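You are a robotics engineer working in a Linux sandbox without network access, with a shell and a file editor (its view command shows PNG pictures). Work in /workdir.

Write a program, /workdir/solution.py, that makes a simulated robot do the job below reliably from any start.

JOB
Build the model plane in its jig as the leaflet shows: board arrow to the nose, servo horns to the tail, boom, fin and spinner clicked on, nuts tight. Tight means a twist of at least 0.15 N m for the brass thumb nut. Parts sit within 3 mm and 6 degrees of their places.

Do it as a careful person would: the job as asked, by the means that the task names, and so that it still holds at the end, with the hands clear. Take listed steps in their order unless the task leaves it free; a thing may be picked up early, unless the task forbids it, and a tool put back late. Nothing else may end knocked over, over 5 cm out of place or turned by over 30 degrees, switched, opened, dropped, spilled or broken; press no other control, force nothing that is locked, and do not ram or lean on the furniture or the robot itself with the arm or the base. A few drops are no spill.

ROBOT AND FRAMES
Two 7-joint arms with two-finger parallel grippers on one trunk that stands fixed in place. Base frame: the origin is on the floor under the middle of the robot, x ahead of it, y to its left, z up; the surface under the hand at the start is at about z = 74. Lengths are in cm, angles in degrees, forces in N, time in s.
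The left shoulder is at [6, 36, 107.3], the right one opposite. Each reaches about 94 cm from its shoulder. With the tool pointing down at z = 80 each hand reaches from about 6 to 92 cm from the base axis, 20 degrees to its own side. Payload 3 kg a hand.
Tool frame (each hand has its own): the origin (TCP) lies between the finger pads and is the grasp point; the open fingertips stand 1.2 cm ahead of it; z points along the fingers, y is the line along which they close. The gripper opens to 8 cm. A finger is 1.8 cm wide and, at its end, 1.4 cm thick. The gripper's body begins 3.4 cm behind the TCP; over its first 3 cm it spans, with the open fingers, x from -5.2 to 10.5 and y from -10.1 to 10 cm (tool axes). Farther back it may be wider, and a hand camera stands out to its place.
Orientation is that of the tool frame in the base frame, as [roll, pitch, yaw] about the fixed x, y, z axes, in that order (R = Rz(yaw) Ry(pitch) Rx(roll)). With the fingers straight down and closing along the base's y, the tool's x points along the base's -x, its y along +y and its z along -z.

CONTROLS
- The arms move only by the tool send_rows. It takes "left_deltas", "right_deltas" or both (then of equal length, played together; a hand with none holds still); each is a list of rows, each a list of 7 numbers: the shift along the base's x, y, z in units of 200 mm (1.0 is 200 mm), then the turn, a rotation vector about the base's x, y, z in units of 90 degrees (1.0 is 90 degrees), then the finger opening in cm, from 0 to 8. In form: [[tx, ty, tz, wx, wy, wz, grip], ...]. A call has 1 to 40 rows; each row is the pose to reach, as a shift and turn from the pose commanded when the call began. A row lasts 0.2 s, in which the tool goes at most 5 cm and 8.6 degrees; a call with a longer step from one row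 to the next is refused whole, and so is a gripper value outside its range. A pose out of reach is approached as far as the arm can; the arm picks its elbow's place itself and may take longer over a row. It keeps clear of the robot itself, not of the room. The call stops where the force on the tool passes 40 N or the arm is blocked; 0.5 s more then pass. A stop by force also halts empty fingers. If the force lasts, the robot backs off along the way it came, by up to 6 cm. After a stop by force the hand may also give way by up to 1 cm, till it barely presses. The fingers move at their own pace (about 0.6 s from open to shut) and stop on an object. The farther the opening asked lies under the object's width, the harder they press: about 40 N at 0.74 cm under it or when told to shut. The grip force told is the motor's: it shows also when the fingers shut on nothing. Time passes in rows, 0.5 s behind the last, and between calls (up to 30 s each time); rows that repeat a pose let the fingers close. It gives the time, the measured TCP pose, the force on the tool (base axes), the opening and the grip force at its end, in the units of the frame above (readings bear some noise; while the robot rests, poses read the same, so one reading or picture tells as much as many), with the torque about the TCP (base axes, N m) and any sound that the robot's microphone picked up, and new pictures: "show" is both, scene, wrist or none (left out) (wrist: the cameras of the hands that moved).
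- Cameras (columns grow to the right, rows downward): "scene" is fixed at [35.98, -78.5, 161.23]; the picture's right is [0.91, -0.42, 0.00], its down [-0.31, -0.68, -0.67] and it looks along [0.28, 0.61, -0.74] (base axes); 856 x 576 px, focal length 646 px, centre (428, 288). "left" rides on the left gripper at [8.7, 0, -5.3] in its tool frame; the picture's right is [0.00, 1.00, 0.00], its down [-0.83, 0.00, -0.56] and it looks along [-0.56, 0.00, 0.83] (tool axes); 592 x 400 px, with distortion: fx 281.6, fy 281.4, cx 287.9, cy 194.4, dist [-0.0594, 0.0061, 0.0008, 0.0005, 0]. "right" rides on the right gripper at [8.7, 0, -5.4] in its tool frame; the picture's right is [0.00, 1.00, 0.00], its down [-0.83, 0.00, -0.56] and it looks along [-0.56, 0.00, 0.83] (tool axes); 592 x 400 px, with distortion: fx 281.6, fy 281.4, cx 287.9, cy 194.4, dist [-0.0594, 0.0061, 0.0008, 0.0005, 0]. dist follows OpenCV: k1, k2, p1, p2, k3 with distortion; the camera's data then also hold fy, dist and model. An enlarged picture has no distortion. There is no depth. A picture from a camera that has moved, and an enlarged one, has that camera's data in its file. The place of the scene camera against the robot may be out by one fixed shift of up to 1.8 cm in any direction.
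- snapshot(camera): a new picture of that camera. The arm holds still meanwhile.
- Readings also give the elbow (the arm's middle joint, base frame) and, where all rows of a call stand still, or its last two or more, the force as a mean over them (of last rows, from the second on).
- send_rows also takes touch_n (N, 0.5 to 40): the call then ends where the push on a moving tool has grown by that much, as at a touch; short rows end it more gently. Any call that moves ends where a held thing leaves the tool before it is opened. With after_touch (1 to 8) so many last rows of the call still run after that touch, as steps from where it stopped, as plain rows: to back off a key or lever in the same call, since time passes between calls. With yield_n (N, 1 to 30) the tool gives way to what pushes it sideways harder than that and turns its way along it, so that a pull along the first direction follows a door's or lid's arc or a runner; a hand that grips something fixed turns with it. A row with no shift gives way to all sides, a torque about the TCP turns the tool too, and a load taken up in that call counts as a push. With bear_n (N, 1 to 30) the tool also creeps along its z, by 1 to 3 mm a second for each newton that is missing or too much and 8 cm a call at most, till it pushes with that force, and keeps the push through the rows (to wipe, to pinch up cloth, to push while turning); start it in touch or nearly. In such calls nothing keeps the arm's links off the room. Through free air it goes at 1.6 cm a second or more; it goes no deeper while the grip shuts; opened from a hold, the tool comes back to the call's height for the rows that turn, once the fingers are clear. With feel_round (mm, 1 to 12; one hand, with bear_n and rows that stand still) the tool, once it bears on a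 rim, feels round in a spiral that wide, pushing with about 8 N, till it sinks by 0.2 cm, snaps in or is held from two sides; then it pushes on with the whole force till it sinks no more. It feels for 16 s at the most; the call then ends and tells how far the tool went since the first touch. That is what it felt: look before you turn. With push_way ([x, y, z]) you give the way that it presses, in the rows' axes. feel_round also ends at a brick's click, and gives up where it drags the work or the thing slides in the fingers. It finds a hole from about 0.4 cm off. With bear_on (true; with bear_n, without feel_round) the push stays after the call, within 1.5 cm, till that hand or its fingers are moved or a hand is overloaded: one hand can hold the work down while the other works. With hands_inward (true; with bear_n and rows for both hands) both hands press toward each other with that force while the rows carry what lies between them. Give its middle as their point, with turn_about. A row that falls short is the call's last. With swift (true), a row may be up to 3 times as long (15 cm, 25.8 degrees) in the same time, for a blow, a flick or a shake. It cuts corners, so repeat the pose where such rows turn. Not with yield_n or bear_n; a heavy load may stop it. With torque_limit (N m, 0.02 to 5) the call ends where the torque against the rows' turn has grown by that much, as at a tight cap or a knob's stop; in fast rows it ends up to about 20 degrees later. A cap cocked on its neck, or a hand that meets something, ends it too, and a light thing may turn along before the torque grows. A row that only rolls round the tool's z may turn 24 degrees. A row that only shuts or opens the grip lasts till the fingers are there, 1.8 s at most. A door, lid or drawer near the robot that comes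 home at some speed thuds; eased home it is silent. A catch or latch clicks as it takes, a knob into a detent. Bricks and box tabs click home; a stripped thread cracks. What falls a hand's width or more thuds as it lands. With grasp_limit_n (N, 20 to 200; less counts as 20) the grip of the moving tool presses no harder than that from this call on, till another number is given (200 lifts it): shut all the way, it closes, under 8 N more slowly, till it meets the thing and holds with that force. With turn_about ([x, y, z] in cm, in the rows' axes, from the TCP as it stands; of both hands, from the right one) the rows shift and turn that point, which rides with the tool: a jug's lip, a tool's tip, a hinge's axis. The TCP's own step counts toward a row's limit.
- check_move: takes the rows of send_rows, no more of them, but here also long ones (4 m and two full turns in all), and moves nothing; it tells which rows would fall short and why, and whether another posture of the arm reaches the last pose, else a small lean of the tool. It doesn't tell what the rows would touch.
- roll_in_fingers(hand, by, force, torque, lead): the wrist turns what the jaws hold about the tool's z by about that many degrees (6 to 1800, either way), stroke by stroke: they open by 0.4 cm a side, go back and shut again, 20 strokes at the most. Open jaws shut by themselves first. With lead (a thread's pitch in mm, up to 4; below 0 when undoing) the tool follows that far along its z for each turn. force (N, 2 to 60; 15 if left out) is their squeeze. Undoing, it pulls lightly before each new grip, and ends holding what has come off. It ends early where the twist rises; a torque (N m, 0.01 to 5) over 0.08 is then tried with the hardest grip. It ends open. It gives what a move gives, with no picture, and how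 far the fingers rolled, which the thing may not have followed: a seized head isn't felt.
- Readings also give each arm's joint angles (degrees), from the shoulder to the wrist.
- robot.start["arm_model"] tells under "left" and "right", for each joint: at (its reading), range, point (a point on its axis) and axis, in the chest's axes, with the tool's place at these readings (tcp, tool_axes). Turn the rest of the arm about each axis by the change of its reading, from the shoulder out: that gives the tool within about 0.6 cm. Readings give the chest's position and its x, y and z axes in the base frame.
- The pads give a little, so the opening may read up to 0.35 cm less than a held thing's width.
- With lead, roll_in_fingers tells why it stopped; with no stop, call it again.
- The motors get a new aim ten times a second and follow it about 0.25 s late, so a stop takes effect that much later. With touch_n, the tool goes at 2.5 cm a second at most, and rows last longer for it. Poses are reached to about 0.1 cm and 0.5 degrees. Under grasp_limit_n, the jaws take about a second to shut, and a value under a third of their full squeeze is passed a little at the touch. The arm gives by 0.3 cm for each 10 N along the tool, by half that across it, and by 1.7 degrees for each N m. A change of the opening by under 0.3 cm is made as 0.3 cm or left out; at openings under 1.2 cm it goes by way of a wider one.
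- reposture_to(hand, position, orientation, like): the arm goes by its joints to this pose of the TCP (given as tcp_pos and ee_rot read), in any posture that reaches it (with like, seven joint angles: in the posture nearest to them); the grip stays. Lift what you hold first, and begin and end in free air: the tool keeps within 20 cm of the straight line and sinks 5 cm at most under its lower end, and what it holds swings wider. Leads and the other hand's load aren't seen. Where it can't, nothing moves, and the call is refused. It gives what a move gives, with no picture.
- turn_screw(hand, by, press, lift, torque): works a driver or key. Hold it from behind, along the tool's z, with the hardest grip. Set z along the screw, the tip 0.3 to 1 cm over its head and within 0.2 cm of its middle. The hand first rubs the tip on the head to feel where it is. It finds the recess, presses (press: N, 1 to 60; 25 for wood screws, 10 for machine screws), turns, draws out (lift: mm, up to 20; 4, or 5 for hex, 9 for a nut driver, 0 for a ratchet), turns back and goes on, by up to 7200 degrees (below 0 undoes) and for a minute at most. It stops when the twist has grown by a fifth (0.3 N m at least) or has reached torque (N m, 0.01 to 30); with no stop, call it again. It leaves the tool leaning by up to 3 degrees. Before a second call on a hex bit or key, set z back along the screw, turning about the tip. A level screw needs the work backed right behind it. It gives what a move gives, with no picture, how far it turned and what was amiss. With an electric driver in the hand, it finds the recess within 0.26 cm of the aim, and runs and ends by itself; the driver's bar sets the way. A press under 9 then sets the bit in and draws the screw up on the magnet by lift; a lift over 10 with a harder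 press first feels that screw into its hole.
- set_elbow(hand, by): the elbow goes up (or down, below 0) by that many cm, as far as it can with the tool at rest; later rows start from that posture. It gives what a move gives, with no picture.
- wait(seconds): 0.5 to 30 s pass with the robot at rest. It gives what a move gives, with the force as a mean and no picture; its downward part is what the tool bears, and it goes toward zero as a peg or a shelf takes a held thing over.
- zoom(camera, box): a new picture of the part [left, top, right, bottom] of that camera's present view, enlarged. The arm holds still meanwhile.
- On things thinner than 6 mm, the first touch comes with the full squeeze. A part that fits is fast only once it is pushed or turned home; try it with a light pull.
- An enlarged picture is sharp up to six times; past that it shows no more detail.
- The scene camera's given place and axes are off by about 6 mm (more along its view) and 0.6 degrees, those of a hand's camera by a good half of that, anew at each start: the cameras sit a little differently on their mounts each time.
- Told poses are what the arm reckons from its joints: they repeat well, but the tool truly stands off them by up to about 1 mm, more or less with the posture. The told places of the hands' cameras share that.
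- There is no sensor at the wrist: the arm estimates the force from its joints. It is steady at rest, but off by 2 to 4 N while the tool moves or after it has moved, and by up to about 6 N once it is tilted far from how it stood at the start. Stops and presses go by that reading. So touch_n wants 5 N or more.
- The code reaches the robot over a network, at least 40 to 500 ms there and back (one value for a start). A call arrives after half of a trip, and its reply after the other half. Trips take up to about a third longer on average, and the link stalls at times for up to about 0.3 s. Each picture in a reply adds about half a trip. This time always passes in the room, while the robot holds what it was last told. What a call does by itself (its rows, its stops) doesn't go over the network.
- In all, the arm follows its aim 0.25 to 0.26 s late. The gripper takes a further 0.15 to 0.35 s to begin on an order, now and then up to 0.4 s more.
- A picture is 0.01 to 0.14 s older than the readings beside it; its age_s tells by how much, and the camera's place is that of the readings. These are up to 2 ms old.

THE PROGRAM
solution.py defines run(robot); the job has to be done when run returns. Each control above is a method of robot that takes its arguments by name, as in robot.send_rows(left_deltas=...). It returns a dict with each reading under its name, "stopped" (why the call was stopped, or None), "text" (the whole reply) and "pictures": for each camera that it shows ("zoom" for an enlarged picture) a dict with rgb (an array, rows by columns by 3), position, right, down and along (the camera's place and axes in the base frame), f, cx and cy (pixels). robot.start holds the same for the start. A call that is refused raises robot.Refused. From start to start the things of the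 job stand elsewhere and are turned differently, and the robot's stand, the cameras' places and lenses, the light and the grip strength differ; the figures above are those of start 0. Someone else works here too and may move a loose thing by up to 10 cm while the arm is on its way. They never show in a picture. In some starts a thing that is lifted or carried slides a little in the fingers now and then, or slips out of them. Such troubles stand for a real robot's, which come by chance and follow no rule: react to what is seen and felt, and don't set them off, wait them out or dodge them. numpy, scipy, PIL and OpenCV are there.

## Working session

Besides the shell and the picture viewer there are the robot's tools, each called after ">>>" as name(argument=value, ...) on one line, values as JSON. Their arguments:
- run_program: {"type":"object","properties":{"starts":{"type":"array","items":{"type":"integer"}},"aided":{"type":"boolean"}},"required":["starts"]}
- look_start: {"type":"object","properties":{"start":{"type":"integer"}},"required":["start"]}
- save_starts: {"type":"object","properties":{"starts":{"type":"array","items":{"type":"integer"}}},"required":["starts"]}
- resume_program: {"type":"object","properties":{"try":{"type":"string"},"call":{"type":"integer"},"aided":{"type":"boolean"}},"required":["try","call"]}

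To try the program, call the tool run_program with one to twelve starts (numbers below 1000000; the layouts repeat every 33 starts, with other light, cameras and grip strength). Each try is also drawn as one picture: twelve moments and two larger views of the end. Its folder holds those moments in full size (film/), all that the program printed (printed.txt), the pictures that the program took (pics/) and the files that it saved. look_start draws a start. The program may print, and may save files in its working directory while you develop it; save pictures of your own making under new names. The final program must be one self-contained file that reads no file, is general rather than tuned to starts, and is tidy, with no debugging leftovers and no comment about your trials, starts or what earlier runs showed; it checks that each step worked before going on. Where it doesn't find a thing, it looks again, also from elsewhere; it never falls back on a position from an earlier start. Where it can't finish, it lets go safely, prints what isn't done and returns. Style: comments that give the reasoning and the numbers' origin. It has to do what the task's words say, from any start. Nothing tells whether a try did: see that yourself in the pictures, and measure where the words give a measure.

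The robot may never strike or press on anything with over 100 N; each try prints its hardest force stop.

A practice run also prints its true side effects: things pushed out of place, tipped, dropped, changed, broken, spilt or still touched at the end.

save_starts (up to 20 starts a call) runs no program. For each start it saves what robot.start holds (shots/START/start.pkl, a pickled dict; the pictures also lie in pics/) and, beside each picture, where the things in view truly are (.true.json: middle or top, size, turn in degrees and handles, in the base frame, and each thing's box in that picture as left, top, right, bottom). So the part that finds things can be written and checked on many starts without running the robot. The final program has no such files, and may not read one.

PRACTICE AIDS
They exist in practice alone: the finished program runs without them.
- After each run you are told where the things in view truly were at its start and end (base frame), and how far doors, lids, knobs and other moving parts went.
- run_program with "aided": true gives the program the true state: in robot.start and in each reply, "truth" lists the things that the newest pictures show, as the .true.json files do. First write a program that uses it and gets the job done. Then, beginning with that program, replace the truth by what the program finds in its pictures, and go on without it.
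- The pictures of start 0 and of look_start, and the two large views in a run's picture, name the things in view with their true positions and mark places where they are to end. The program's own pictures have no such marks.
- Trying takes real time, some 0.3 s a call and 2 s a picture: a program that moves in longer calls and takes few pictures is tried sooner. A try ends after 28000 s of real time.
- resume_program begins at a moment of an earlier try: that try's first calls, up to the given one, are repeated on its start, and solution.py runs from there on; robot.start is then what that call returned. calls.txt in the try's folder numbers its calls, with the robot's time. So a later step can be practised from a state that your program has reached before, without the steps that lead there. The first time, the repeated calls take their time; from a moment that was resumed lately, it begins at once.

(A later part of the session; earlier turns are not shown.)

```bash
cd /workdir; cat src/h_bench.py
```

```text
# ----------------------------------------------------------------------------------------------
# The bench: what stands where, and free moves between those things.
# ----------------------------------------------------------------------------------------------

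STAND = Shape(FUSELAGE.solids + JIG.solids, step=0.2)


def looking(arm, eye, at, up):
    """The tool pose that puts the arm's camera at `eye`, looking at a point, with the picture's top toward `up`."""
    along = unit(np.subtract(at, eye))
    right = unit(np.cross(along, up))
    return pose(np.c_[right, np.cross(along, right), along], eye) @ inv(arm.mount @ arm.camera.error)


class Bench:
    def __init__(self, robot):
        self.robot = robot
        self.arms = [Arm(robot, side) for side in ("left", "right")]
        self.plane, self.leaflet, self.parts = None, None, [Part(kind) for kind in KIT]
        self.random = np.random.default_rng(0)

    def things(self, *but):
        fixed = [(FUSELAGE, self.plane), (JIG, self.plane), (NEXT_BENCH, self.plane), (LEAFLET, self.leaflet)]
        return [(shape, T) for shape, T in fixed + [(p.shape, p.T) for p in self.parts if p not in but] if T is not None]

    def obstacles(self, *but):
        return Obstacles(self.plane, self.things(*but))

    def log(self, *words):
        print(*words)

    def other(self, arm):
        return self.arms[arm is self.arms[0]]

    def room(self, arm, T, q, obstacles, opening, load=None):
        """The least gap round an arm in this posture, while the other is parked; `load` is (shape, pose in the tool)."""
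        other = self.other(arm)
        # The balls are generous, and the fingertips end 1.2 cm ahead of the TCP.
        gaps = [*obstacles.hand_gaps(T, opening), T[2, 3] - self.plane[2, 3] - 1.2,
                obstacles.arm_gap(arm.chain.balls(q), other.balls(other.parked)) + 2.5]
        if load is not None:
            shape, place = load[0], T @ load[1]
            gaps += [obstacles.gap(shape, place), apply(place, shape.points)[:, 2].min() - self.plane[2, 3]]
        return min(gaps)

    def way_out(self, arm, T, start, *among, spare=2.0):
        """The nearest pose and posture with that much room to spare that a straight line leads to from these, or None."""
        least = self.room(arm, T, start, *among)
        if least >= spare:
            return T, start
        back, aside = -T[:3, 2], self.plane[:3, 1] * np.sign(apply(inv(self.plane), T[:3, 3])[1])
        for way in unit([Z, Z + back, back, Z + aside, Z + 3 * aside, Z + unit(arm.chain.shoulder - T[:3, 3])]):
            q = start
            for distance in (0.6, 1.3, *np.arange(2.1, 18, 1.2)):
                here, last = shift(*distance * way) @ T, q
                q = arm.chain.posture(here, last, 1)[0]
                room = -1 if q is None or np.abs(q - last).max() > 25 else self.room(arm, here, q, *among)
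                if room >= spare:
                    return here, q
                if room < min(least - 0.05, 0.25) - (2 - spare) / 4:
                    break
        return None

    def route(self, arm, start, end, *among, spare=2.0):
        """Poses and postures that lead from start to end, or None.  The first and the last leg are straight; between
        them the arm goes by its joints, on a path that is known to about a cm, and as low as there is room."""
        def raised(T, q, z):
            # Far out, the arm can only rise by drawing in as well.
            for back in (0, 3, 6, 10):
                high = shift(*back * unit((arm.chain.shoulder - T[:3, 3]) * (1, 1, 0)) + (0, 0, z - T[2, 3])) @ T
                posture = arm.chain.posture(high, q)[0]
                if posture is not None:
                    return high, posture
            return None, None

        first = self.way_out(arm, *start, *among, spare=spare)
        last = self.room(arm, *end, *among) > -0.2 and self.way_out(arm, *end, *among, spare=spare)
        for z in self.plane[2, 3] + np.array([0, 12, 16, 20, 25, 30, 36]) if first and last else ():
            way = [first] + [raised(T, q, z) for T, q in (first, last) if z > T[2, 3] + 1] + [last]
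            if all(q is not None for _, q in way):
                path = np.vstack([np.linspace(a, b, int(np.abs(b - a)[:6].sum() / 3 + abs(b - a)[6] / 8) + 2)
                                  for (_, a), (_, b) in zip(way, way[1:])])
                if all(self.room(arm, arm.chain.forward(q), q, *among) > spare - 0.5 for k in range(5) for q in path[k::5]):
                    return way + [end]
        return None

    def way(self, arm, T, q, part):
        """A route from where the arm is.  Moves are planned with 2 cm to spare; some of that may be used up
        where things turn out a little otherwise."""
        among = self.obstacles(part), arm.gap, None if part is None else (part.shape, part.in_hand)
        routes = (self.route(arm, (arm.tool, arm.q), (T, q), *among, spare=spare) for spare in (2.0, 1.5) if q is not None)
        return next(filter(None, routes), None)

    def travel(self, arm, T, q=None, part=None):
        """Takes the arm, and the part that it may hold, through free air to the pose T; if need be by the parking place."""
        q = arm.chain.posture(T)[0] if q is None else q
        way = self.way(arm, T, q, part)
        if not way and q is not None and T is not arm.parking:
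            self.park(arm, part)
            arm.jaws(arm.opening if part else 8)
            way = self.way(arm, T, q, part)
        if not way:
            raise Trouble(f"no free way for the {arm.side} arm")
        if way[0][0] is not arm.tool:
            arm.go(way[0][0])
        for place, posture in way[1:-1]:
            arm.swing_to(posture, place)
        arm.go(T)

    def park(self, arm, part=None):
        """Where the map shows no way out, the hand feels its way back along its fingers, and then upward."""
        if not arm.is_parked:
            for retreat in (-arm.tool[:3, 2], Z, Z):
                if self.way(arm, arm.parking, arm.parked, part):
                    break
                arm.feel(shift(*4 * retreat) @ arm.aim, 8, 0.6)
            self.travel(arm, arm.parking, arm.parked, part)

    def find_jig(self, pictures):
        """The plane's frame, from the jig's wood and then from the edges of jig and fuselage."""
        views = [View(picture, []) for picture in pictures]
        wood = Pattern(Shape(JIG.solids + [box(-13, 13, -4.5, 4.5, 6.58, 9.13, "lid")]), np.eye(4), "wood", 700)
        # The task gives the table's height; the jig stands before the robot with the nose to its right.
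        trials = np.array(list(itertools.product(range(40, 86, 2), range(-30, 41, 2), np.radians(range(-110, -69, 8)))))
        right, seen = wood.agreement(views, trials, TABLE)
        best = trials[np.argmax(right - 0.4 * seen)]
        _, share, T = max(wood.search(views, best, TABLE, best[2:]), default=(0, 0, np.eye(4)))
        fit = Fit(STAND, T, pictures, (1, 1, 0.3, 1e-3, 1e-3, 3), 1.2)
        return fit.T if share > 0.45 and fit.support > 0.42 else None

    def stations(self, arm):
        """Where the camera takes stock: over both sides of the jig, then close to the fuselage from three sides."""
        s = 1 if arm.side == "right" else -1
        outer, inner, mid = 37 * s - 3, 12 * s - 3, 3 * s
        return [((outer, -19, 40), (outer, -15, 0), -Y), ((inner, -19, 40), (inner, -15, 0), -Y),
                ((mid, -11, 27), (mid, 0, 8), -Y), ((mid + 11 * s, 0, 27), (mid, 0, 8), s * X),
                ((mid, 10, 27), (mid, 0, 8), Y), ((inner, 16, 36), (inner, 13, 0), Y), ((outer, 16, 36), (outer, 13, 0), Y)]

    def look_from(self, arm, eye, at, up):
        """Takes the camera there, or as far toward there as the arm goes with ease; returns whether it went."""
        obstacles = self.obstacles()
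        for back, rise in sorted(itertools.product(np.arange(0, 20, 2.5), (0, 4, 8)), key=sum):
            T = looking(arm, eye + back * unit((arm.chain.shoulder - eye) * (1, 1, 0)) + rise * Z, at, up)
            q, strain = arm.chain.posture(T)
            if strain < 4 and self.room(arm, T, q, obstacles, arm.gap) >= 2 \
                    and self.route(arm, (arm.aim, arm.q), (T, q), obstacles, arm.gap):
                self.travel(arm, T, q)
                return True
        return False

    def look_round(self, point, radius=None):
        """Yields pictures of a place from three sides: whole ones, or else enlarged to that radius."""
        arm = min(self.arms, key=lambda arm: np.linalg.norm(arm.chain.shoulder - point))
        self.park(self.other(arm))
        arm.jaws(8)
        for angle in (0, 80, -80):
            side = apply(turn(Z, angle), unit((arm.chain.shoulder - point) * (1, 1, 0)))
            if self.look_from(arm, point + 28 * Z + 11 * side, point, side):
                yield arm.picture(point, radius) if radius else arm.picture()

    def survey(self, round):
        """Pictures of the whole table.  Later rounds look from aside, behind and under what hid a thing before."""
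        pictures, aside = [], np.array([(0, 0, 0), (7, -9, -2), (-7, 5, -2)][round])
        for arm in self.arms:
            self.park(self.other(arm))
            arm.jaws(8)
            for eye, at, up in self.stations(arm):
                if self.look_from(arm, *apply(self.plane, [eye + aside, at]), self.plane[:3, :3] @ up):
                    pictures.append(arm.picture())
        return pictures

    def calibrate(self, pictures):
        """Finds the plane's frame and both cameras' true mounts from the fuselage as each picture shows it."""
        cameras = [arm.camera for arm in self.arms]
        for slack in (2.0, 0.5, 0.3):
            # The task gives the mounts' scatter, and that the table is level and at z = 74.
            spread = np.r_[9, 9, 0.1, 1e-5, 1e-5, 1, np.tile([0.4, 0.4, 0.6, 0.007, 0.007, 0.007], 2)]
            so_far = np.r_[0, 0, self.plane[2, 3] - TABLE, 0, 0, 0,
                           np.ravel([(camera.error[:3, 3], rotvec(camera.error)) for camera in cameras])]
            sightings = []
            for picture in pictures:
                fit = Fit(STAND, self.plane, [picture], (1, 1, 1, 1, 1, 1), slack, pivot=self.plane[:3, 3])
                if fit.support > 0.5 and fit.count > 150:
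                    # A camera that truly sits elsewhere shows the fuselage moved the other way.
                    M = inv(fit.frame) @ picture.T
                    by_mount = np.block([[M[:3, :3], np.cross(M[:3, 3], M[:3, :3], axis=0)], [np.zeros((3, 3)), M[:3, :3]]])
                    J = np.hstack([np.eye(6)] + [-by_mount * (picture.camera is camera) for camera in cameras])
                    # The arm's own reckoning is off by some 0.6 mm and 0.08 degrees, differently in each posture.
                    wobble = by_mount @ np.diag([0.06] * 3 + [0.0014] * 3)
                    sightings.append((J, fit.moved, np.linalg.inv(fit.covariance + wobble @ wobble.T)))
            step = np.zeros(18)
            for k in range(4):
                H, b = np.diag(spread ** -2), -so_far / spread ** 2
                for J, moved, weight in sightings:
                    rest = moved - J @ step
                    weight = weight / (1 + rest @ weight @ rest / 12) if k else weight
                    H, b = H + J.T @ weight @ J, b + J.T @ weight @ moved
                step = np.linalg.solve(H, b)
            self.plane = shift(*step[:3]) @ self.plane @ turn(Z, np.degrees(step[5]))
            for camera, error in zip(cameras, step[6:].reshape(2, 6)):
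                camera.error = camera.error @ nudge(error)
        self.log("cal", len(sightings), show(self.plane), [show(c.error) for c in cameras], "rest", np.std([(m - J @ step)[:3] for J, m, _ in sightings], 0))
        return all(sum(J[:, k:k + 6].any() for J, _, _ in sightings) >= 3 for k in (6, 12))

    def find_leaflet(self, pictures):
        """The leaflet's pose: its face is white, and it stands behind the jig."""
        views = [View(picture, [(STAND, self.plane)]) for picture in pictures]
        face = apply(turn(X, 58), [(x, y, 0) for x in np.arange(-20.5, 21) for y in (0.5, 1.5, 3)]
                     + [(s * 20.5, y, 0) for s in SIDES for y in range(4, 14)])
        beside = [(x, y, 0) for x in np.arange(-20.5, 21) for y in (-0.5, -1.5)] \
            + [(s * x, y, 0) for s in SIDES for x in (21.5, 22.5) for y in np.arange(0, 4, 0.4)]
        trials = [self.plane @ shift(x, y, 0) @ turn(Z, a) for x in range(-12, 9) for y in np.arange(17, 31, 0.5) for a in range(-6, 7, 2)]
        contrast = np.zeros(len(trials))
        for points, sign in ((face, 1), (beside, -1)):
            points = np.array([apply(T, points) for T in trials])
            white, seen = np.sum([view.sample(0, points) for view in views], 0).sum(2)
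            contrast += sign * white / (seen + 1)
        fit = Fit(LEAFLET, trials[contrast.argmax()], pictures, (1, 1, 0.05, 0.1, 0.1, 2), 1.0, others=[(STAND, self.plane)],
                  region=lambda points: points[:, 1] < 0.63 * points[:, 2] + 0.1)
        self.log("leaflet", contrast.max(), fit.support, show(inv(self.plane) @ fit.T))
        return fit.T if contrast.max() > 0.15 and fit.support > 0.6 else None

    def on_table(self, point):
        x, y, _ = apply(inv(self.plane), point)
        return -64 < x < 54 and -43 < y < 43

    def settle(self, part, T, pictures, slack, aloft=False):
        """Fits a part to the edges in these pictures.  Only if it is `aloft` may its height and slant change."""
        near = [p for p in pictures if p.inside(p.project(apply(T, part.shape.cloud[::7])), 4).any()]
        near = sorted(near, key=lambda p: -p.scale(T[:3, 3]))[:5]
        yaw = 60 * slack / part.shape.radius
        rise, tilt = (slack, yaw) if aloft else (0.05, 4 if part.kind is SPINNER else 0.1)
        fit = Fit(part.shape, T, near, (slack, slack, rise, tilt, tilt, yaw), slack, others=self.things(part))
        fit.T = part.kind.levelled(fit.T)
        return fit

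    def locate(self, parts, pictures, dropped=False):
        """Looks for these parts in the pictures; returns whether all were found.  The others are left without a pose."""
        for part in parts:
            part.T = None
        views, table = [View(picture, self.things()) for picture in pictures], self.plane[2, 3]
        for kind in dict.fromkeys(part.kind for part in parts):
            wanted = [part for part in parts if part.kind is kind]
            patterns = itertools.chain(*kind.patterns[:None if dropped else kind.usual])
            found = [(merit, share, T, apply(T, kind.shape.middle))
                     for merit, share, T in candidates(patterns, views, table, self.on_table) if share > 0.45]
            places = []
            while found and len(places) < len(wanted) + 3:
                # Colours tell the place; whether it is this part, and which way it lies, its edges tell better.
                most, _, _, middle = found[0]
                here = [np.linalg.norm(f[3] - middle) < max(0.5 * kind.shape.radius, 1.0) for f in found]
                rivals = []
                for merit, share, T, _ in itertools.compress(found, here):
                    if merit >= most - 0.4 * abs(most) and len(rivals) < 6 and not any(kind.same(T, other, 0.5, 8) for _, other in rivals):
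                        rivals.append((share, T))
                found = [f for f, taken in zip(found, here) if not taken]
                if kind is SPINNER:
                    # Its shaded end isn't white, so the colours don't tell which way it points.
                    rivals += [(rivals[0][0], kind.grounded(shift(*middle) @ S @ kind.rests[0] @ shift(*-kind.shape.middle), table))
                               for S in spins(12)]
                fits = [(self.settle(wanted[0], T, pictures, 1.0 if kind is SPINNER else 0.6), share) for share, T in rivals]
                if not places and max(fit.support for fit, _ in fits) < 0.55:
                    # Grey faces look much like the table, which can put the colours' guess over a cm off.
                    fits += [(self.settle(wanted[0], T, pictures, 1.5), share - 0.1) for share, T in rivals[:3]]
                places.append(max(((fit.proof + 0.6 * share + 0.4 * min(most, 1), fit) for fit, share in fits), key=lambda f: f[0]))
                self.log(f"{kind.name:18s} merit {most:.2f}", " ".join(f"{s:.2f}/{f.proof:.2f}" for f, s in fits), show(places[-1][1].T))
            for _, fit in sorted(places, key=lambda f: -f[0]):
                if wanted and fit.proof > 0.4 and self.obstacles().gap(kind.shape, fit.T) > -0.4:
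                    wanted.pop(0).T = kind.grounded(fit.T, table)
                    for view in views:
                        view.strike(kind.shape, fit.T)
        return all(part.T is not None for part in parts)

    def aloft(self, part, pictures):
        """Poses in which a part's colours show on or against other things, at any height and slant."""
        kind, near = part.kind, self.obstacles(part).tree
        views = [View(picture, self.things(part)) for picture in pictures]
        for view in views:
            twins = [(p.shape, p.T) for p in self.parts if p.T is not None and p is not part and p.kind.keys[0] == kind.keys[0]]
            view.hidden = view.picture.covered(twins + view.picture.hand, 2)
        patterns = [Pattern(kind.shape, rest, key, side=side) for rest in kind.rests for key in kind.keys for side in kind.halves]
        # Among these levels are the jig's foot and the tray's floor.
        found = [(merit, T, pattern) for pattern in patterns if pattern.shows for z in np.arange(0.75, 14, 1.22)
                 for merit, _, T in candidates([pattern], views, self.plane[2, 3] + z, lambda at: near.query(at)[0] < kind.shape.radius + 1)]
        best = []
        for _, T, pattern in sorted(found, key=lambda f: -f[0]):
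            if len(best) < 24 and not any(kind.same(T, other, 2, 25) for other, _ in best):
                best.append((T, pattern))
        return [T for start, pattern in best for T in (start, pattern.slanted(views, start, self.random)[1])]
```

```bash
cd /workdir; cat src/i_plan.py
```

```text
# ----------------------------------------------------------------------------------------------
# Choosing arm and grip for a part, and the stops on the table that it may need on its way.
# ----------------------------------------------------------------------------------------------

# From this far back along the tool the camera sees a part at 37 degrees to the fingers.
HOVER = 6.5


def lean(R):
    """The cost of tool axes: fingers straight down are best, and the line that they close along should be level."""
    down, tilt = np.degrees(np.arccos(np.clip(-R[..., 2, 2], -1, 1))), np.degrees(np.arcsin(np.minimum(np.abs(R[..., 2, 1]), 1)))
    return np.where((down < 92) & (tilt < 22), (down / 55) ** 2 + (tilt / 15) ** 2, np.inf)


class Stance:
    """An arm's way to stand at a part in the pose T: the margins' costs over a grip's shifts, and all other cost."""

    def __init__(self, T, crowding, cost):
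        self.T, self.crowding, self.cost = T, crowding, cost


class Station:
    """Where a part is taken or left: any of some poses, which it leaves or enters by the shift `out`.
    That of a `step` is its seat, or lies `short` of it.  A part that comes here on an `errand` serves as a stick
    on its way, and has to reach 7 cm ahead of the TCP for that: then the gripper's body passes over the fuselage."""

    def __init__(self, bench, poses, obstacles, margins, out=3 * Z, step=None, short=0.0):
        self.bench, self.poses, self.obstacles, self.margins = bench, np.array(poses), obstacles, margins
        self.out, self.step, self.short, self.errand, self.known = out, step, short, None, {}
        self.upright = step is not None and step.fix == "thread"
        middle = self.poses[:, :3, 3].mean(0)
        self.points = obstacles.points[np.sum((obstacles.points - middle) ** 2, 1) < 34 ** 2]
        self.arms = [arm for arm in bench.arms if np.linalg.norm((middle - arm.chain.shoulder)[:2]) < 104]

    def leans(self, grip):
        costs = lean(self.poses @ grip.T) + (np.inf if self.errand and grip.ahead < 7 else 0)
        return np.where(costs < 1e-3, costs, np.inf) if self.upright else costs

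    def stances(self, grip, arm):
        """The few best ways for that arm to stand here with that grip."""
        if grip not in self.known:
            self.known[grip] = [Stance(T, grip.crowding(T, self.points, self.bench.plane[2, 3], self.margins)
                                       + np.where(self.upright * grip.sideways, np.inf, 0)[:, None], cost)
                                for T, cost in zip(self.poses, self.leans(grip)) if cost < np.inf]
        if (grip, arm) not in self.known:
            found, other = [], self.bench.other(arm)
            for stance in self.known[grip]:
                costs = grip.costs + stance.crowding
                tool = stance.T @ grip.at(costs.argmin())
                if costs.min() < np.inf and np.linalg.norm((tool[:3, 3] - arm.chain.shoulder)[:2]) < 90 \
                        and self.obstacles.walled(apply(tool, PALM.points)) > 0.3:
                    q, strain = arm.chain.posture(tool)
                    if strain < 8 and self.obstacles.arm_gap(arm.chain.balls(q), other.balls(other.parked)) > -0.5:
                        found.append((costs.min(), Stance(stance.T, stance.crowding, stance.cost + 0.4 * strain)))
            self.known[grip, arm] = [stance for _, stance in sorted(found, key=lambda f: f[0] + f[1].cost)[:5]]
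        return self.known[grip, arm]

    def margin(self, cost):
        return next(margin for margin in self.margins if margin.cost == cost)


class Move:
    """One arm carries a part from `source` to `goal`, with the tool at `hold` in the part's frame."""

    stick = None

    def __init__(self, arm, grip, take, taken, put, left):
        costs = grip.costs + taken.crowding + left.crowding
        index = costs.argmin()
        self.cost = costs.flat[index] + taken.cost + left.cost
        if self.cost < np.inf:
            self.arm, self.grip, self.hold, self.source, self.goal = arm, grip, grip.at(index), taken.T, left.T
            self.take, self.put, self.shape, self.site = take, put, grip.shape, grip.T[:3, 3]
            self.opening = min(grip.width + 2 * take.margin(taken.crowding.flat[index]).pads, 8)
            self.release = min(grip.width + 2 * put.margin(left.crowding.flat[index]).pads, 8)

    def __lt__(self, other):
        return self.cost < other.cost

    def follow(self, T, q, shifted, reserve=7):
        """The pose and posture after a straight shift, or None if the arm can't follow it all the way."""
        for s in (0.25, 0.5, 0.75, 1):
            here, last = shift(*s * shifted) @ T, q
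            q = None if last is None else self.arm.chain.posture(here, last, reserve)[0]
            if q is None or np.abs(q - last).max() > 30:
                return None
        return here, q

    def comes_and_goes(self, bench, taking, leaving):
        """Whether the empty hand gets to the part, by way of its `hover`, and away from it afterwards.
        What has gone wrong twice isn't tried a third time."""
        arm, parked = self.arm, (self.arm.parking, self.arm.parked)
        tried = [move.source @ move.hold for move in bench.failed if move.arm is arm and move.shape is self.shape]
        if sum(np.linalg.norm((T - taking[0])[:3, 3]) < 2 and angle_between(T, taking[0]) < 15 for T in tried) > 1 \
                or min(self.take.obstacles.hand_gaps(taking[0], self.opening)) < 0:
            return False
        self.hover, back = (self.follow(T, q, -cm * T[:3, 2], 2) for (T, q), cm in ((taking, HOVER), (leaving, HOVER / 2)))
        return bool(self.hover and back
                    and bench.route(arm, parked, self.hover, self.take.obstacles.beside(self.shape, self.source),
                                    self.opening if self.stick else 8, self.stick)
                    and bench.route(arm, back, parked, self.put.obstacles.beside(self.shape, self.goal), self.release, self.stick))

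    def works(self, bench):
        """Follows the whole move through, and keeps the pose and posture `above` its goal."""
        taking, leaving = ((T, self.arm.chain.posture(T)[0]) for T in (self.source @ self.hold, self.goal @ self.hold))
        self.above = self.follow(*leaving, self.put.out)
        return bool(self.above and self.comes_and_goes(bench, taking, leaving) and bench.route(
            self.arm, taking, self.above, self.take.obstacles, self.grip.width, (self.shape, inv(self.hold))))

    def swept(self):
        """The poses that the tool and the part go through near where the part lies."""
        return [self.source @ self.hold @ shift(0, 0, -back) for back in np.linspace(0, HOVER, 5)], [self.source]


class Drag(Move):
    """A move that draws a part along just over the table.  The jaws may stand askew, and then turn it as they shut."""

    LIFT = 0.25

    def __init__(self, arm, grip, take, taken):
        super().__init__(arm, grip, take, taken, take, taken)
        tool, site = self.source @ self.hold, apply(self.source, grip.T[:3, 3])
        across = self.source[:3, grip.axis] * np.sign(grip.T[grip.axis, 1])
        self.turned = shift(*site) @ turn(Z, np.degrees(swing(Z, across, tool[:3, 1]))) @ shift(*-site) @ self.source

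    def swept(self):
        way = (self.goal - self.source)[:3, 3]
        shifts = [shift(*s * way + self.LIFT * Z) for s in np.linspace(0, 1, 2 + int(np.linalg.norm(way)))]
        return ([S @ self.source @ self.hold for S in shifts] + super().swept()[0],
                [S @ T for S in shifts for T in (self.source, self.turned)])

    def works(self, bench):
        obstacles, (tools, poses) = self.take.obstacles, self.swept()
        if any(obstacles.gap(self.shape, T) < (0.1 if k > 3 else -0.1) for k, T in enumerate(poses)) \
                or any(np.any(np.less(obstacles.hand_gaps(T, self.opening), (0.1, 0.4))) for T in tools[1:]):
            return False
        taking = self.source @ self.hold, self.arm.chain.posture(self.source @ self.hold)[0]
        leaving = self.follow(*taking, (self.goal - self.source)[:3, 3])
        return bool(leaving) and self.comes_and_goes(bench, taking, leaving)


class Push(Drag):
    """A finger pushes a part along the table with one of its four sides.  With the jaws open, most of the gripper's
    body stands to one side of that finger, so this works in corners where no grip does.  Where even that finds no
    room, or no reach, a long part in the hand serves as a `stick`: that is its shape and its pose in the tool.

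    The `numbers` are the tool's yaw, pitch and roll, the finger's place along the tool's y, how high the tip stays
    over the table and how far beside the part's middle, and the length of the push."""

    LOW, HIGH = np.array([(-180, -35, -30, -4, 0.2, -0.4, 2.5), (180, 52, 30, 4, 1.0, 0.4, 17)])

    def __init__(self, arm, part, take, stick, side, numbers):
        self.arm, self.shape, self.source, self.take, self.put = arm, part.shape, part.T, take, take
        self.stick, self.side, self.numbers, self.site = stick, side, numbers, part.shape.middle
        yaw, pitch, roll, offset, lift, beside, length = numbers
        R = turn(Z, yaw) @ turn(X, roll) @ turn(Y, pitch) @ DOWN
        self.opening = self.release = arm.gap if stick else 2 * abs(offset)
        self.way = unit(apply(R, side) * (1, 1, 0))
        self.goal = shift(*length * self.way) @ part.T
        # Coordinates along the push, across it and up from the table under the part's middle.
        frame = pose(np.c_[self.way, np.cross(Z, self.way), Z], np.r_[apply(part.T, self.site)[:2], take.bench.plane[2, 3]])
        body = apply(inv(frame) @ part.T, part.shape.cloud)
        body = body[np.abs(body[:, 1]) < 1]
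        tips = ([(stick[0], R @ stick[1])] if stick else []) + fingers(R, self.opening)[::1 if offset > 0 else -1]
        tips = [apply(T, shape.cloud) @ frame[:3, :3] for shape, T in tips]
        z, lowest, top = lift - min(tip[:, 2].min() for tip in tips), tips[0][:, 2].min(), body[:, 2].max(initial=0)
        face = tips[0][tips[0][:, 2] < lowest + np.clip(top - lowest - z, 0.3, 1.5)]
        # A stick's far end is known less well than a finger, and one that lies nearly level has no end to push with.
        place = (body[:, 0].min(initial=0) - (0.8 if stick else 0.45) - face[:, 0].max(), beside - face[:, 1].mean(), z)
        # A part that is only caught by its upper third rolls aside.
        self.overlap = 0.65 * top + 0.15 - z - tips[0][np.abs(tips[0][:, 1] + place[1]) < 0.25, 2].min(initial=9)
        self.hold = inv(part.T) @ pose(R, apply(frame, place))
        # A side that slants may tip the part or ride up on it.
        self.cost = (apply(R, side)[2] / 0.45) ** 2 + (pitch / 50) ** 2 + (roll / 30) ** 2 + lift + abs(beside) + length / 12 \
            + max(np.ptp(face[:, :2], axis=0).max() - 4, 0) + 5 * max(0.35 - lift, 0) * bool(stick)

    def room(self, obstacles, tool):
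        gaps = np.add(obstacles.hand_gaps(tool, self.opening), (0.1, -0.1))
        return min(*gaps, obstacles.gap(self.stick[0], tool @ self.stick[1]) - 0.1) if self.stick else min(gaps)

    def margins(self, empty, full):
        """The room to spare at places along the way, among obstacles without the part and with it."""
        start, way = self.source @ self.hold, (self.goal - self.source)[:3, 3]
        yield self.overlap
        # The likeliest to fail come first.  A board of the jig is 1.2 cm thick, so it can't be missed between places.
        between = [(along, 0) for along in np.linspace(0, 1, 2 + int(np.linalg.norm(way) / 1.2))[1:-1]]
        for along, back in ((0, 0), (1, 0), *between[1::3], (0, 2), (0, 4), (0, HOVER), (1, 2), (1, 4), *between[::3], *between[2::3]):
            tool = shift(*along * way) @ start @ shift(0, 0, -back)
            yield self.arm.chain.slack(tool) + 0.1
            yield self.room(empty if along else full, tool)

    def swept(self):
        way = (self.goal - self.source)[:3, 3]
        poses = [shift(*s * way) @ self.source for s in np.linspace(0, 1, 2 + int(2 * np.linalg.norm(way)))]
        return [T @ self.hold for T in poses] + Move.swept(self)[0], poses

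    def works(self, bench):
        start, way = self.source @ self.hold, (self.goal - self.source)[:3, 3]
        taking = start, self.arm.chain.posture(start, reserve=2)[0]
        leaving = self.follow(*taking, way, 2)
        return bool(leaving) and all(self.room(self.take.obstacles, tool) > 0.04 for tool in self.swept()[0]) \
            and self.comes_and_goes(bench, taking, leaving)


class Places:
    """How awkward it would be to take a part that was shifted over the table, and how far it can slide each way."""

    def __init__(self, bench, part):
        self.bench, self.middle, things = bench, apply(part.T, part.shape.middle), bench.obstacles(part)
        self.outline = apply(part.T, part.shape.cloud)[::5, :2]
        things.around(self.middle, 32 + part.shape.radius)
        # The gripper's body comes down to 4 cm over the table and reaches 10.3 cm to each side.
        self.tall, self.every = (np.unique(np.round(2 * things.points[things.points[:, 2] > bench.plane[2, 3] + z, :2]), axis=0) / 2
                                 for z in (3.7, -1))
        self.every, least = cKDTree(self.every), min(things.gap(part.shape, part.T) - 0.03, 0.1)
        self.free = [next((cm - 0.5 for cm in np.arange(0.5, 18, 0.5) if not bench.on_table(self.middle + cm * way)
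                           or things.gap(part.shape, shift(*cm * way) @ part.T) < least), 18) for way in ring(0, 0, 0, 1, 72)]
        self.here = self.cost(np.zeros(3))

    def cost(self, way):
        reach = min(np.linalg.norm((self.middle + way - arm.chain.shoulder)[:2]) for arm in self.bench.arms)
        (x, y), narrow = (self.tall - (self.middle + way)[:2]).T, np.zeros(6)
        # How far tall things reach into a circle of 12 cm, along each of six lines through its middle.
        np.maximum.at(narrow, (np.degrees(np.arctan2(y, x)) // 30 % 6).astype(int), 12 - np.hypot(x, y))
        return narrow.max() / 4 + narrow.mean() / 2 + max(reach - 75, 0) / 2 + max(35 - reach, 0) \
            + max(3 - self.every.query(self.outline + way[:2], distance_upper_bound=3)[0].min(), 0) / 2

    def gain(self, way):
        """How much better the place at the end of that shift is; nothing if the part can't slide there."""
        free = self.free[round(np.degrees(np.arctan2(way[1], way[0])) / 5) % 72]
        return self.here - self.cost(way) if np.linalg.norm(way) <= free else 0


def moves(kind, take, put):
    """The moves from one station to another, about in the order of their cost."""
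    bounds = [(grip.cost + take.leans(grip).min() + put.leans(grip).min(), grip) for grip in kind.grips]
    waiting = []
    for bound, grip in sorted((b for b in bounds if b[0] < np.inf), key=lambda b: b[0]):
        # What a grip costs beyond this bound is seldom under 0.5.
        while waiting and waiting[0].cost < bound + 0.5:
            yield heapq.heappop(waiting)
        for arm in take.arms:
            if arm in put.arms and grip.costs.min() < np.inf:
                for taken in take.stances(grip, arm):
                    for move in (Move(arm, grip, take, taken, put, left) for left in put.stances(grip, arm)):
                        if move.cost < np.inf:
                            heapq.heappush(waiting, move)
    yield from sorted(waiting)


class Planner(Bench):
    def __init__(self, robot):
        super().__init__(robot)
        self.steps, self.failed, self.touches, spare = leaflet_steps(), [], [], list(self.parts)
        for step in self.steps:
            step.part = spare.pop([part.kind for part in spare].index(step.kind))

    def target(self, step):
        """Where the step's part belongs, and the way out from there."""
        base = self.plane if step.on is None else step.on.part.T if step.on.part.mounted else self.target(step.on)[0]
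        return base @ step.place, base[:3, :3] @ step.out

    def coming(self, steps):
        """The parts of those steps that are still to do, as they will stand."""
        return [(step.kind.shape, self.target(step)[0]) for step in steps if not step.part.mounted]

    def source(self, part, T, obstacles):
        return Station(self, [T @ S for S in part.kind.alike], obstacles, TAKING)

    def seat(self, step, obstacles, short=0.0):
        """The station at the step's place, or `short` of it for a grip that can't go the whole way."""
        T, out = self.target(step)
        return Station(self, [shift(*short * out) @ T @ S for S in step.kind.alike], obstacles, LEAVING,
                       (step.lead + 1 - short) * out, step, short)

    def surroundings(self, step):
        """The things round the step's part as they will stand at its turn."""
        earlier = [other for other in self.steps[:self.steps.index(step)] if not other.part.mounted]
        return Obstacles(self.plane, self.things(step.part, *[other.part for other in earlier]) + self.coming(earlier))

    def seats(self, step):
        then = self.surroundings(step)
        return [self.seat(step, then, short) for short in (0, 0.55) if step.lead > short + 0.5 and not (short and step.fix == "thread")]

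    def spots(self, part, obstacles):
        """Free places on the table, away from the plane as it will be: two in easy reach of both arms, one of each."""
        things = Obstacles(self.plane, obstacles.things + self.coming(self.steps))
        spots = apply(self.plane, list(itertools.product(np.arange(-52, 46, 2.0), np.arange(-38 + part.shape.radius, 20, 2), [0])))
        free = cKDTree(things.points[:, :2]).query(spots[:, :2])[0] - part.shape.radius
        spots, costs = spots[free > 2], np.maximum(9 - free[free > 2], 0) / 2
        away = np.linalg.norm(spots - part.T[:3, 3], axis=1)
        each = []
        for arm in self.arms:
            reach, apart = (np.linalg.norm((spots - point)[:, :2], axis=1) for point in (arm.chain.shoulder, self.other(arm).parking[:3, 3]))
            each.append(np.maximum(reach - 62, 0) / 8 + np.maximum(42 - reach, 0) / 6 + np.maximum(32 - apart, 0) / 3)
        chosen = []
        for awkward in (np.max(each, 0), np.max(each, 0), *each):
            chosen += itertools.islice((spot for spot in spots[np.argsort(costs + awkward + away / 60)]
                                        if all(np.linalg.norm(spot - other) > 12 for other in chosen)), 1)
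        return chosen

    def stops(self, part, obstacles):
        """Stations on the table, for each way that the part can lie.  The hand can turn a part by some 85 degrees
        between two stops, so the part may also be left on an edge, to rock the last 14 degrees by itself."""
        stations, table = [], self.plane[2, 3]
        for spot in self.spots(part, obstacles):
            for rest in part.kind.rests:
                centred = shift(*-apply(rest, part.shape.middle)[:2]) @ rest
                tilts = [turn(axis, 14 * s) for axis in (X, Y) for s in SIDES]
                for count, rocks in ((18, [np.eye(4)]), (8, tilts))[:1 + (rest[2, :3] @ part.T[2, :3] < 0.7)]:
                    poses = [part.kind.grounded(shift(*spot) @ S @ rock @ centred, table) for S in spins(count) for rock in rocks]
                    stations.append(Station(self, poses, obstacles, LEAVING[:1]))
        return stations

    def onward(self, part, take, via, seats, count, limit):
        """The first move of a way to one of the seats by `count` of the stops, whose last move costs under the limit."""
        if not count:
            for seat in seats:
                cheap = itertools.takewhile(lambda move: move.cost < limit, moves(part.kind, take, seat))
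                sound = (move for move in cheap if move.cost + 3 * move.grip.cost < limit)
                for move in itertools.islice(sound, 12):
                    if move.works(self):
                        return move
            return None
        for stop in via:
            tried = []
            for move in itertools.islice(moves(part.kind, take, stop), 80):
                if len(tried) < 5 and time.process_time() < self.patience \
                        and not any(part.kind.same(move.goal, goal, 1, 50) for goal in tried) and move.works(self):
                    tried.append(move.goal)
                    there = self.source(part, part.kind.settled(move.goal, self.plane[2, 3]), (stop if count > 1 else seats[0]).obstacles)
                    if self.onward(part, there, via, seats, count - 1, limit):
                        return move
        return None

    def ways(self, part, obstacles, seats, tries):
        """The first move toward one of the seats, for the first of these (stops, limit) pairs that has one, or None."""
        take, via = self.source(part, part.T, obstacles), self.stops(part, obstacles)
        for count, limit in tries:
            self.patience = time.process_time() + 2 * limit + 5
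            move = self.onward(part, take, via, seats, count, limit)
            if move:
                return move
        return None

    def plan(self, step):
        """The next move for the step's part, as things will stand at the step's turn, or None.
        A stop on the table is worth it where it leads to a much better hold."""
        return self.ways(step.part, self.surroundings(step), self.seats(step), ((0, 5), (1, 5), (0, 14), (1, 14), (2, 14)))

    def clearing(self, step, room=0.2):
        """A move that takes the step's part from its place now, best to where it can be mounted from, or None.
        If it has to be a push, that leaves the hand so much `room`."""
        part, now = step.part, self.obstacles(step.part)
        take = self.source(part, part.T, now)
        # What lies upside down is best turned onto its side.
        via = sorted(self.stops(part, now), key=lambda stop: part.T[2, 2] < -0.7 and abs(stop.poses[0][2, 2]) > 0.5)
        anywhere = next((move for stop in via for move in itertools.islice(moves(part.kind, take, stop), 12) if move.works(self)), None)
        if anywhere:
            return self.ways(part, now, self.seats(step), ((1, 5), (1, 14))) or anywhere
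        return self.drag(part, take) or self.push(part, take.arms, room)

    def endangered(self, step):
        """Whether the step's part lies where the plane will grow, or where it will be out of the hand's way by then."""
        ahead = self.coming(self.steps[:self.steps.index(step)])
        return Obstacles(self.plane, ahead).gap(step.kind.shape, step.part.T) < 1.5 or not self.plan(step)

    def drag(self, part, take):
        """A way to draw a part that no grip can lift to where the hand has room and reach for it, or None."""
        places, ways = Places(self, part), np.vstack([ring(0, 0, 0, r, 24) for r in (3, 6, 9, 13, 17)])
        gains = np.array([places.gain(way) - np.linalg.norm(way) / 15 for way in ways])
        goals = [shift(*ways[k]) for k in np.argsort(-gains) if gains[k] > 0.5]
        self.patience = time.process_time() + 60
        # The better half of the places is worth a search through all the pinches.
        for some in filter(None, (goals[:len(goals) // 2:1 + len(goals) // 30], goals[len(goals) // 2::1 + len(goals) // 20])):
            for grip in part.kind.pinches(part.T[2, :3]) if time.process_time() < self.patience else ():
                for arm in take.arms if take.leans(grip).min() < np.inf and grip.costs.min() < np.inf else ():
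                    for move in (Drag(arm, grip, take, taken) for taken in take.stances(grip, arm)[:2]):
                        for goal in some:
                            move.goal = goal @ move.source
                            if move.works(self):
                                return move
        return None

    def push(self, part, arms, wanted, stick=None):
        """A way to push a part to a better place with the `wanted` room to spare, or None.  That room is often a narrow
        one among seven numbers: many tries are strewn over their ranges, then the better ones are varied ever less."""
        places, random = Places(self, part), self.random
        take = self.source(part, part.T, self.obstacles(part))
        empty = Obstacles(self.plane, take.obstacles.things, 0.8).around(places.middle, 45 if stick else 36)
        full = empty.beside(part.shape, part.T).around(places.middle, 35 if stick else 24)

        def rated(push, bar):
            gain = places.gain((push.goal - push.source)[:3, 3])
            base, least = min(gain, 5) - push.cost if gain > 0.2 * places.here else -np.inf, 0.6
            for margin in push.margins(empty, full) if base > -np.inf else ():
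                least = min(least, margin)
                if base + 12 * least < bar:
                    break
            return base + 12 * least, least, push

        span, tries = Push.HIGH - Push.LOW, []
        for arm, side in itertools.product(arms, (X, -X, Y, -Y)):
            tries += heapq.nlargest(8, (rated(Push(arm, part, take, stick, side, Push.LOW + span * random.random(7)), -25)
                                        for _ in range(1000)), key=lambda t: t[0])
        for keep, step in ((48, 0.12), (28, 0.06), (16, 0.03), (12, 0.015)):
            tries = heapq.nlargest(keep, (t for t in tries if t[0] > -np.inf), key=lambda t: t[0])
            for k, _ in itertools.product(range(len(tries)), range(90)):
                merit, _, push = tries[k]
                varied = push.numbers + span * step * (0.4, 1, 1, 2, 2, 3, 2) * random.normal(size=7) * (random.random(7) < 0.5)
                varied[1:] = np.clip(varied, Push.LOW, Push.HIGH)[1:]
                tries[k] = max(tries[k], rated(Push(push.arm, part, take, stick, push.side, varied), merit), key=lambda t: t[0])
        self.log("  pushes", [(round(m, 1), round(l, 2)) for m, l, _ in sorted(tries, key=lambda t: -t[0])[:5]])
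        return next((push for _, least, push in sorted(tries, key=lambda t: -t[0]) if least > wanted and push.works(self)), None)

    def stick_move(self, stick, arm, errand):
        """The next move toward having that long part in this arm's hand as a stick, or None."""
        now = self.obstacles(stick)
        ends = [stop for stop in self.stops(stick, now) if arm in stop.arms]
        for stop in ends:
            stop.arms, stop.errand = [arm], errand
        return self.ways(stick, now, ends, ((0, 14), (1, 14))) if ends else None

    def second_grip(self, step):
        """A move that takes the step's part where it stands, not quite home, with room to push it on."""
        part, (T, out), obstacles = step.part, self.target(step), self.obstacles(step.part)
        proud = (part.T - T)[:3, 3] @ out
        for short in (0, 0.15, 0.55) if proud > 0.8 else (0, 0.15):
            seat = self.seat(step, obstacles, short)
            for move in itertools.islice((m for m in moves(part.kind, seat, seat) if m.source is m.goal), 12):
                if move.works(self):
                    move.source = shift(*(proud - short) * out) @ move.goal
                    return move
        return None

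    def blocker(self, step, staying, room):
        """The step of the loose part that is most in the way of the hand at this step's part, or None."""
        near = {other: other.part.T for other in self.steps if other is not step and other not in staying
                and not other.part.mounted and other.part.T is not None
                and np.linalg.norm((other.part.T - step.part.T)[:3, 3]) < 20 + other.kind.shape.radius}
        for other in near:
            other.part.T = None
        move = near and self.clearing(step, room)
        for other, T in near.items():
            other.part.T = T
        if not move:
            return None
        tools, poses = move.swept()
        gaps = {}
        for other, T in near.items():
            thing = Obstacles(self.plane, [(other.kind.shape, T)])
            gaps[other] = min(*(min(thing.hand_gaps(tool, move.opening)) for tool in tools),
                              *(thing.gap(step.kind.shape, place) for place in poses))
        return min(gaps, key=gaps.get) if min(gaps.values()) < 2 else None
```

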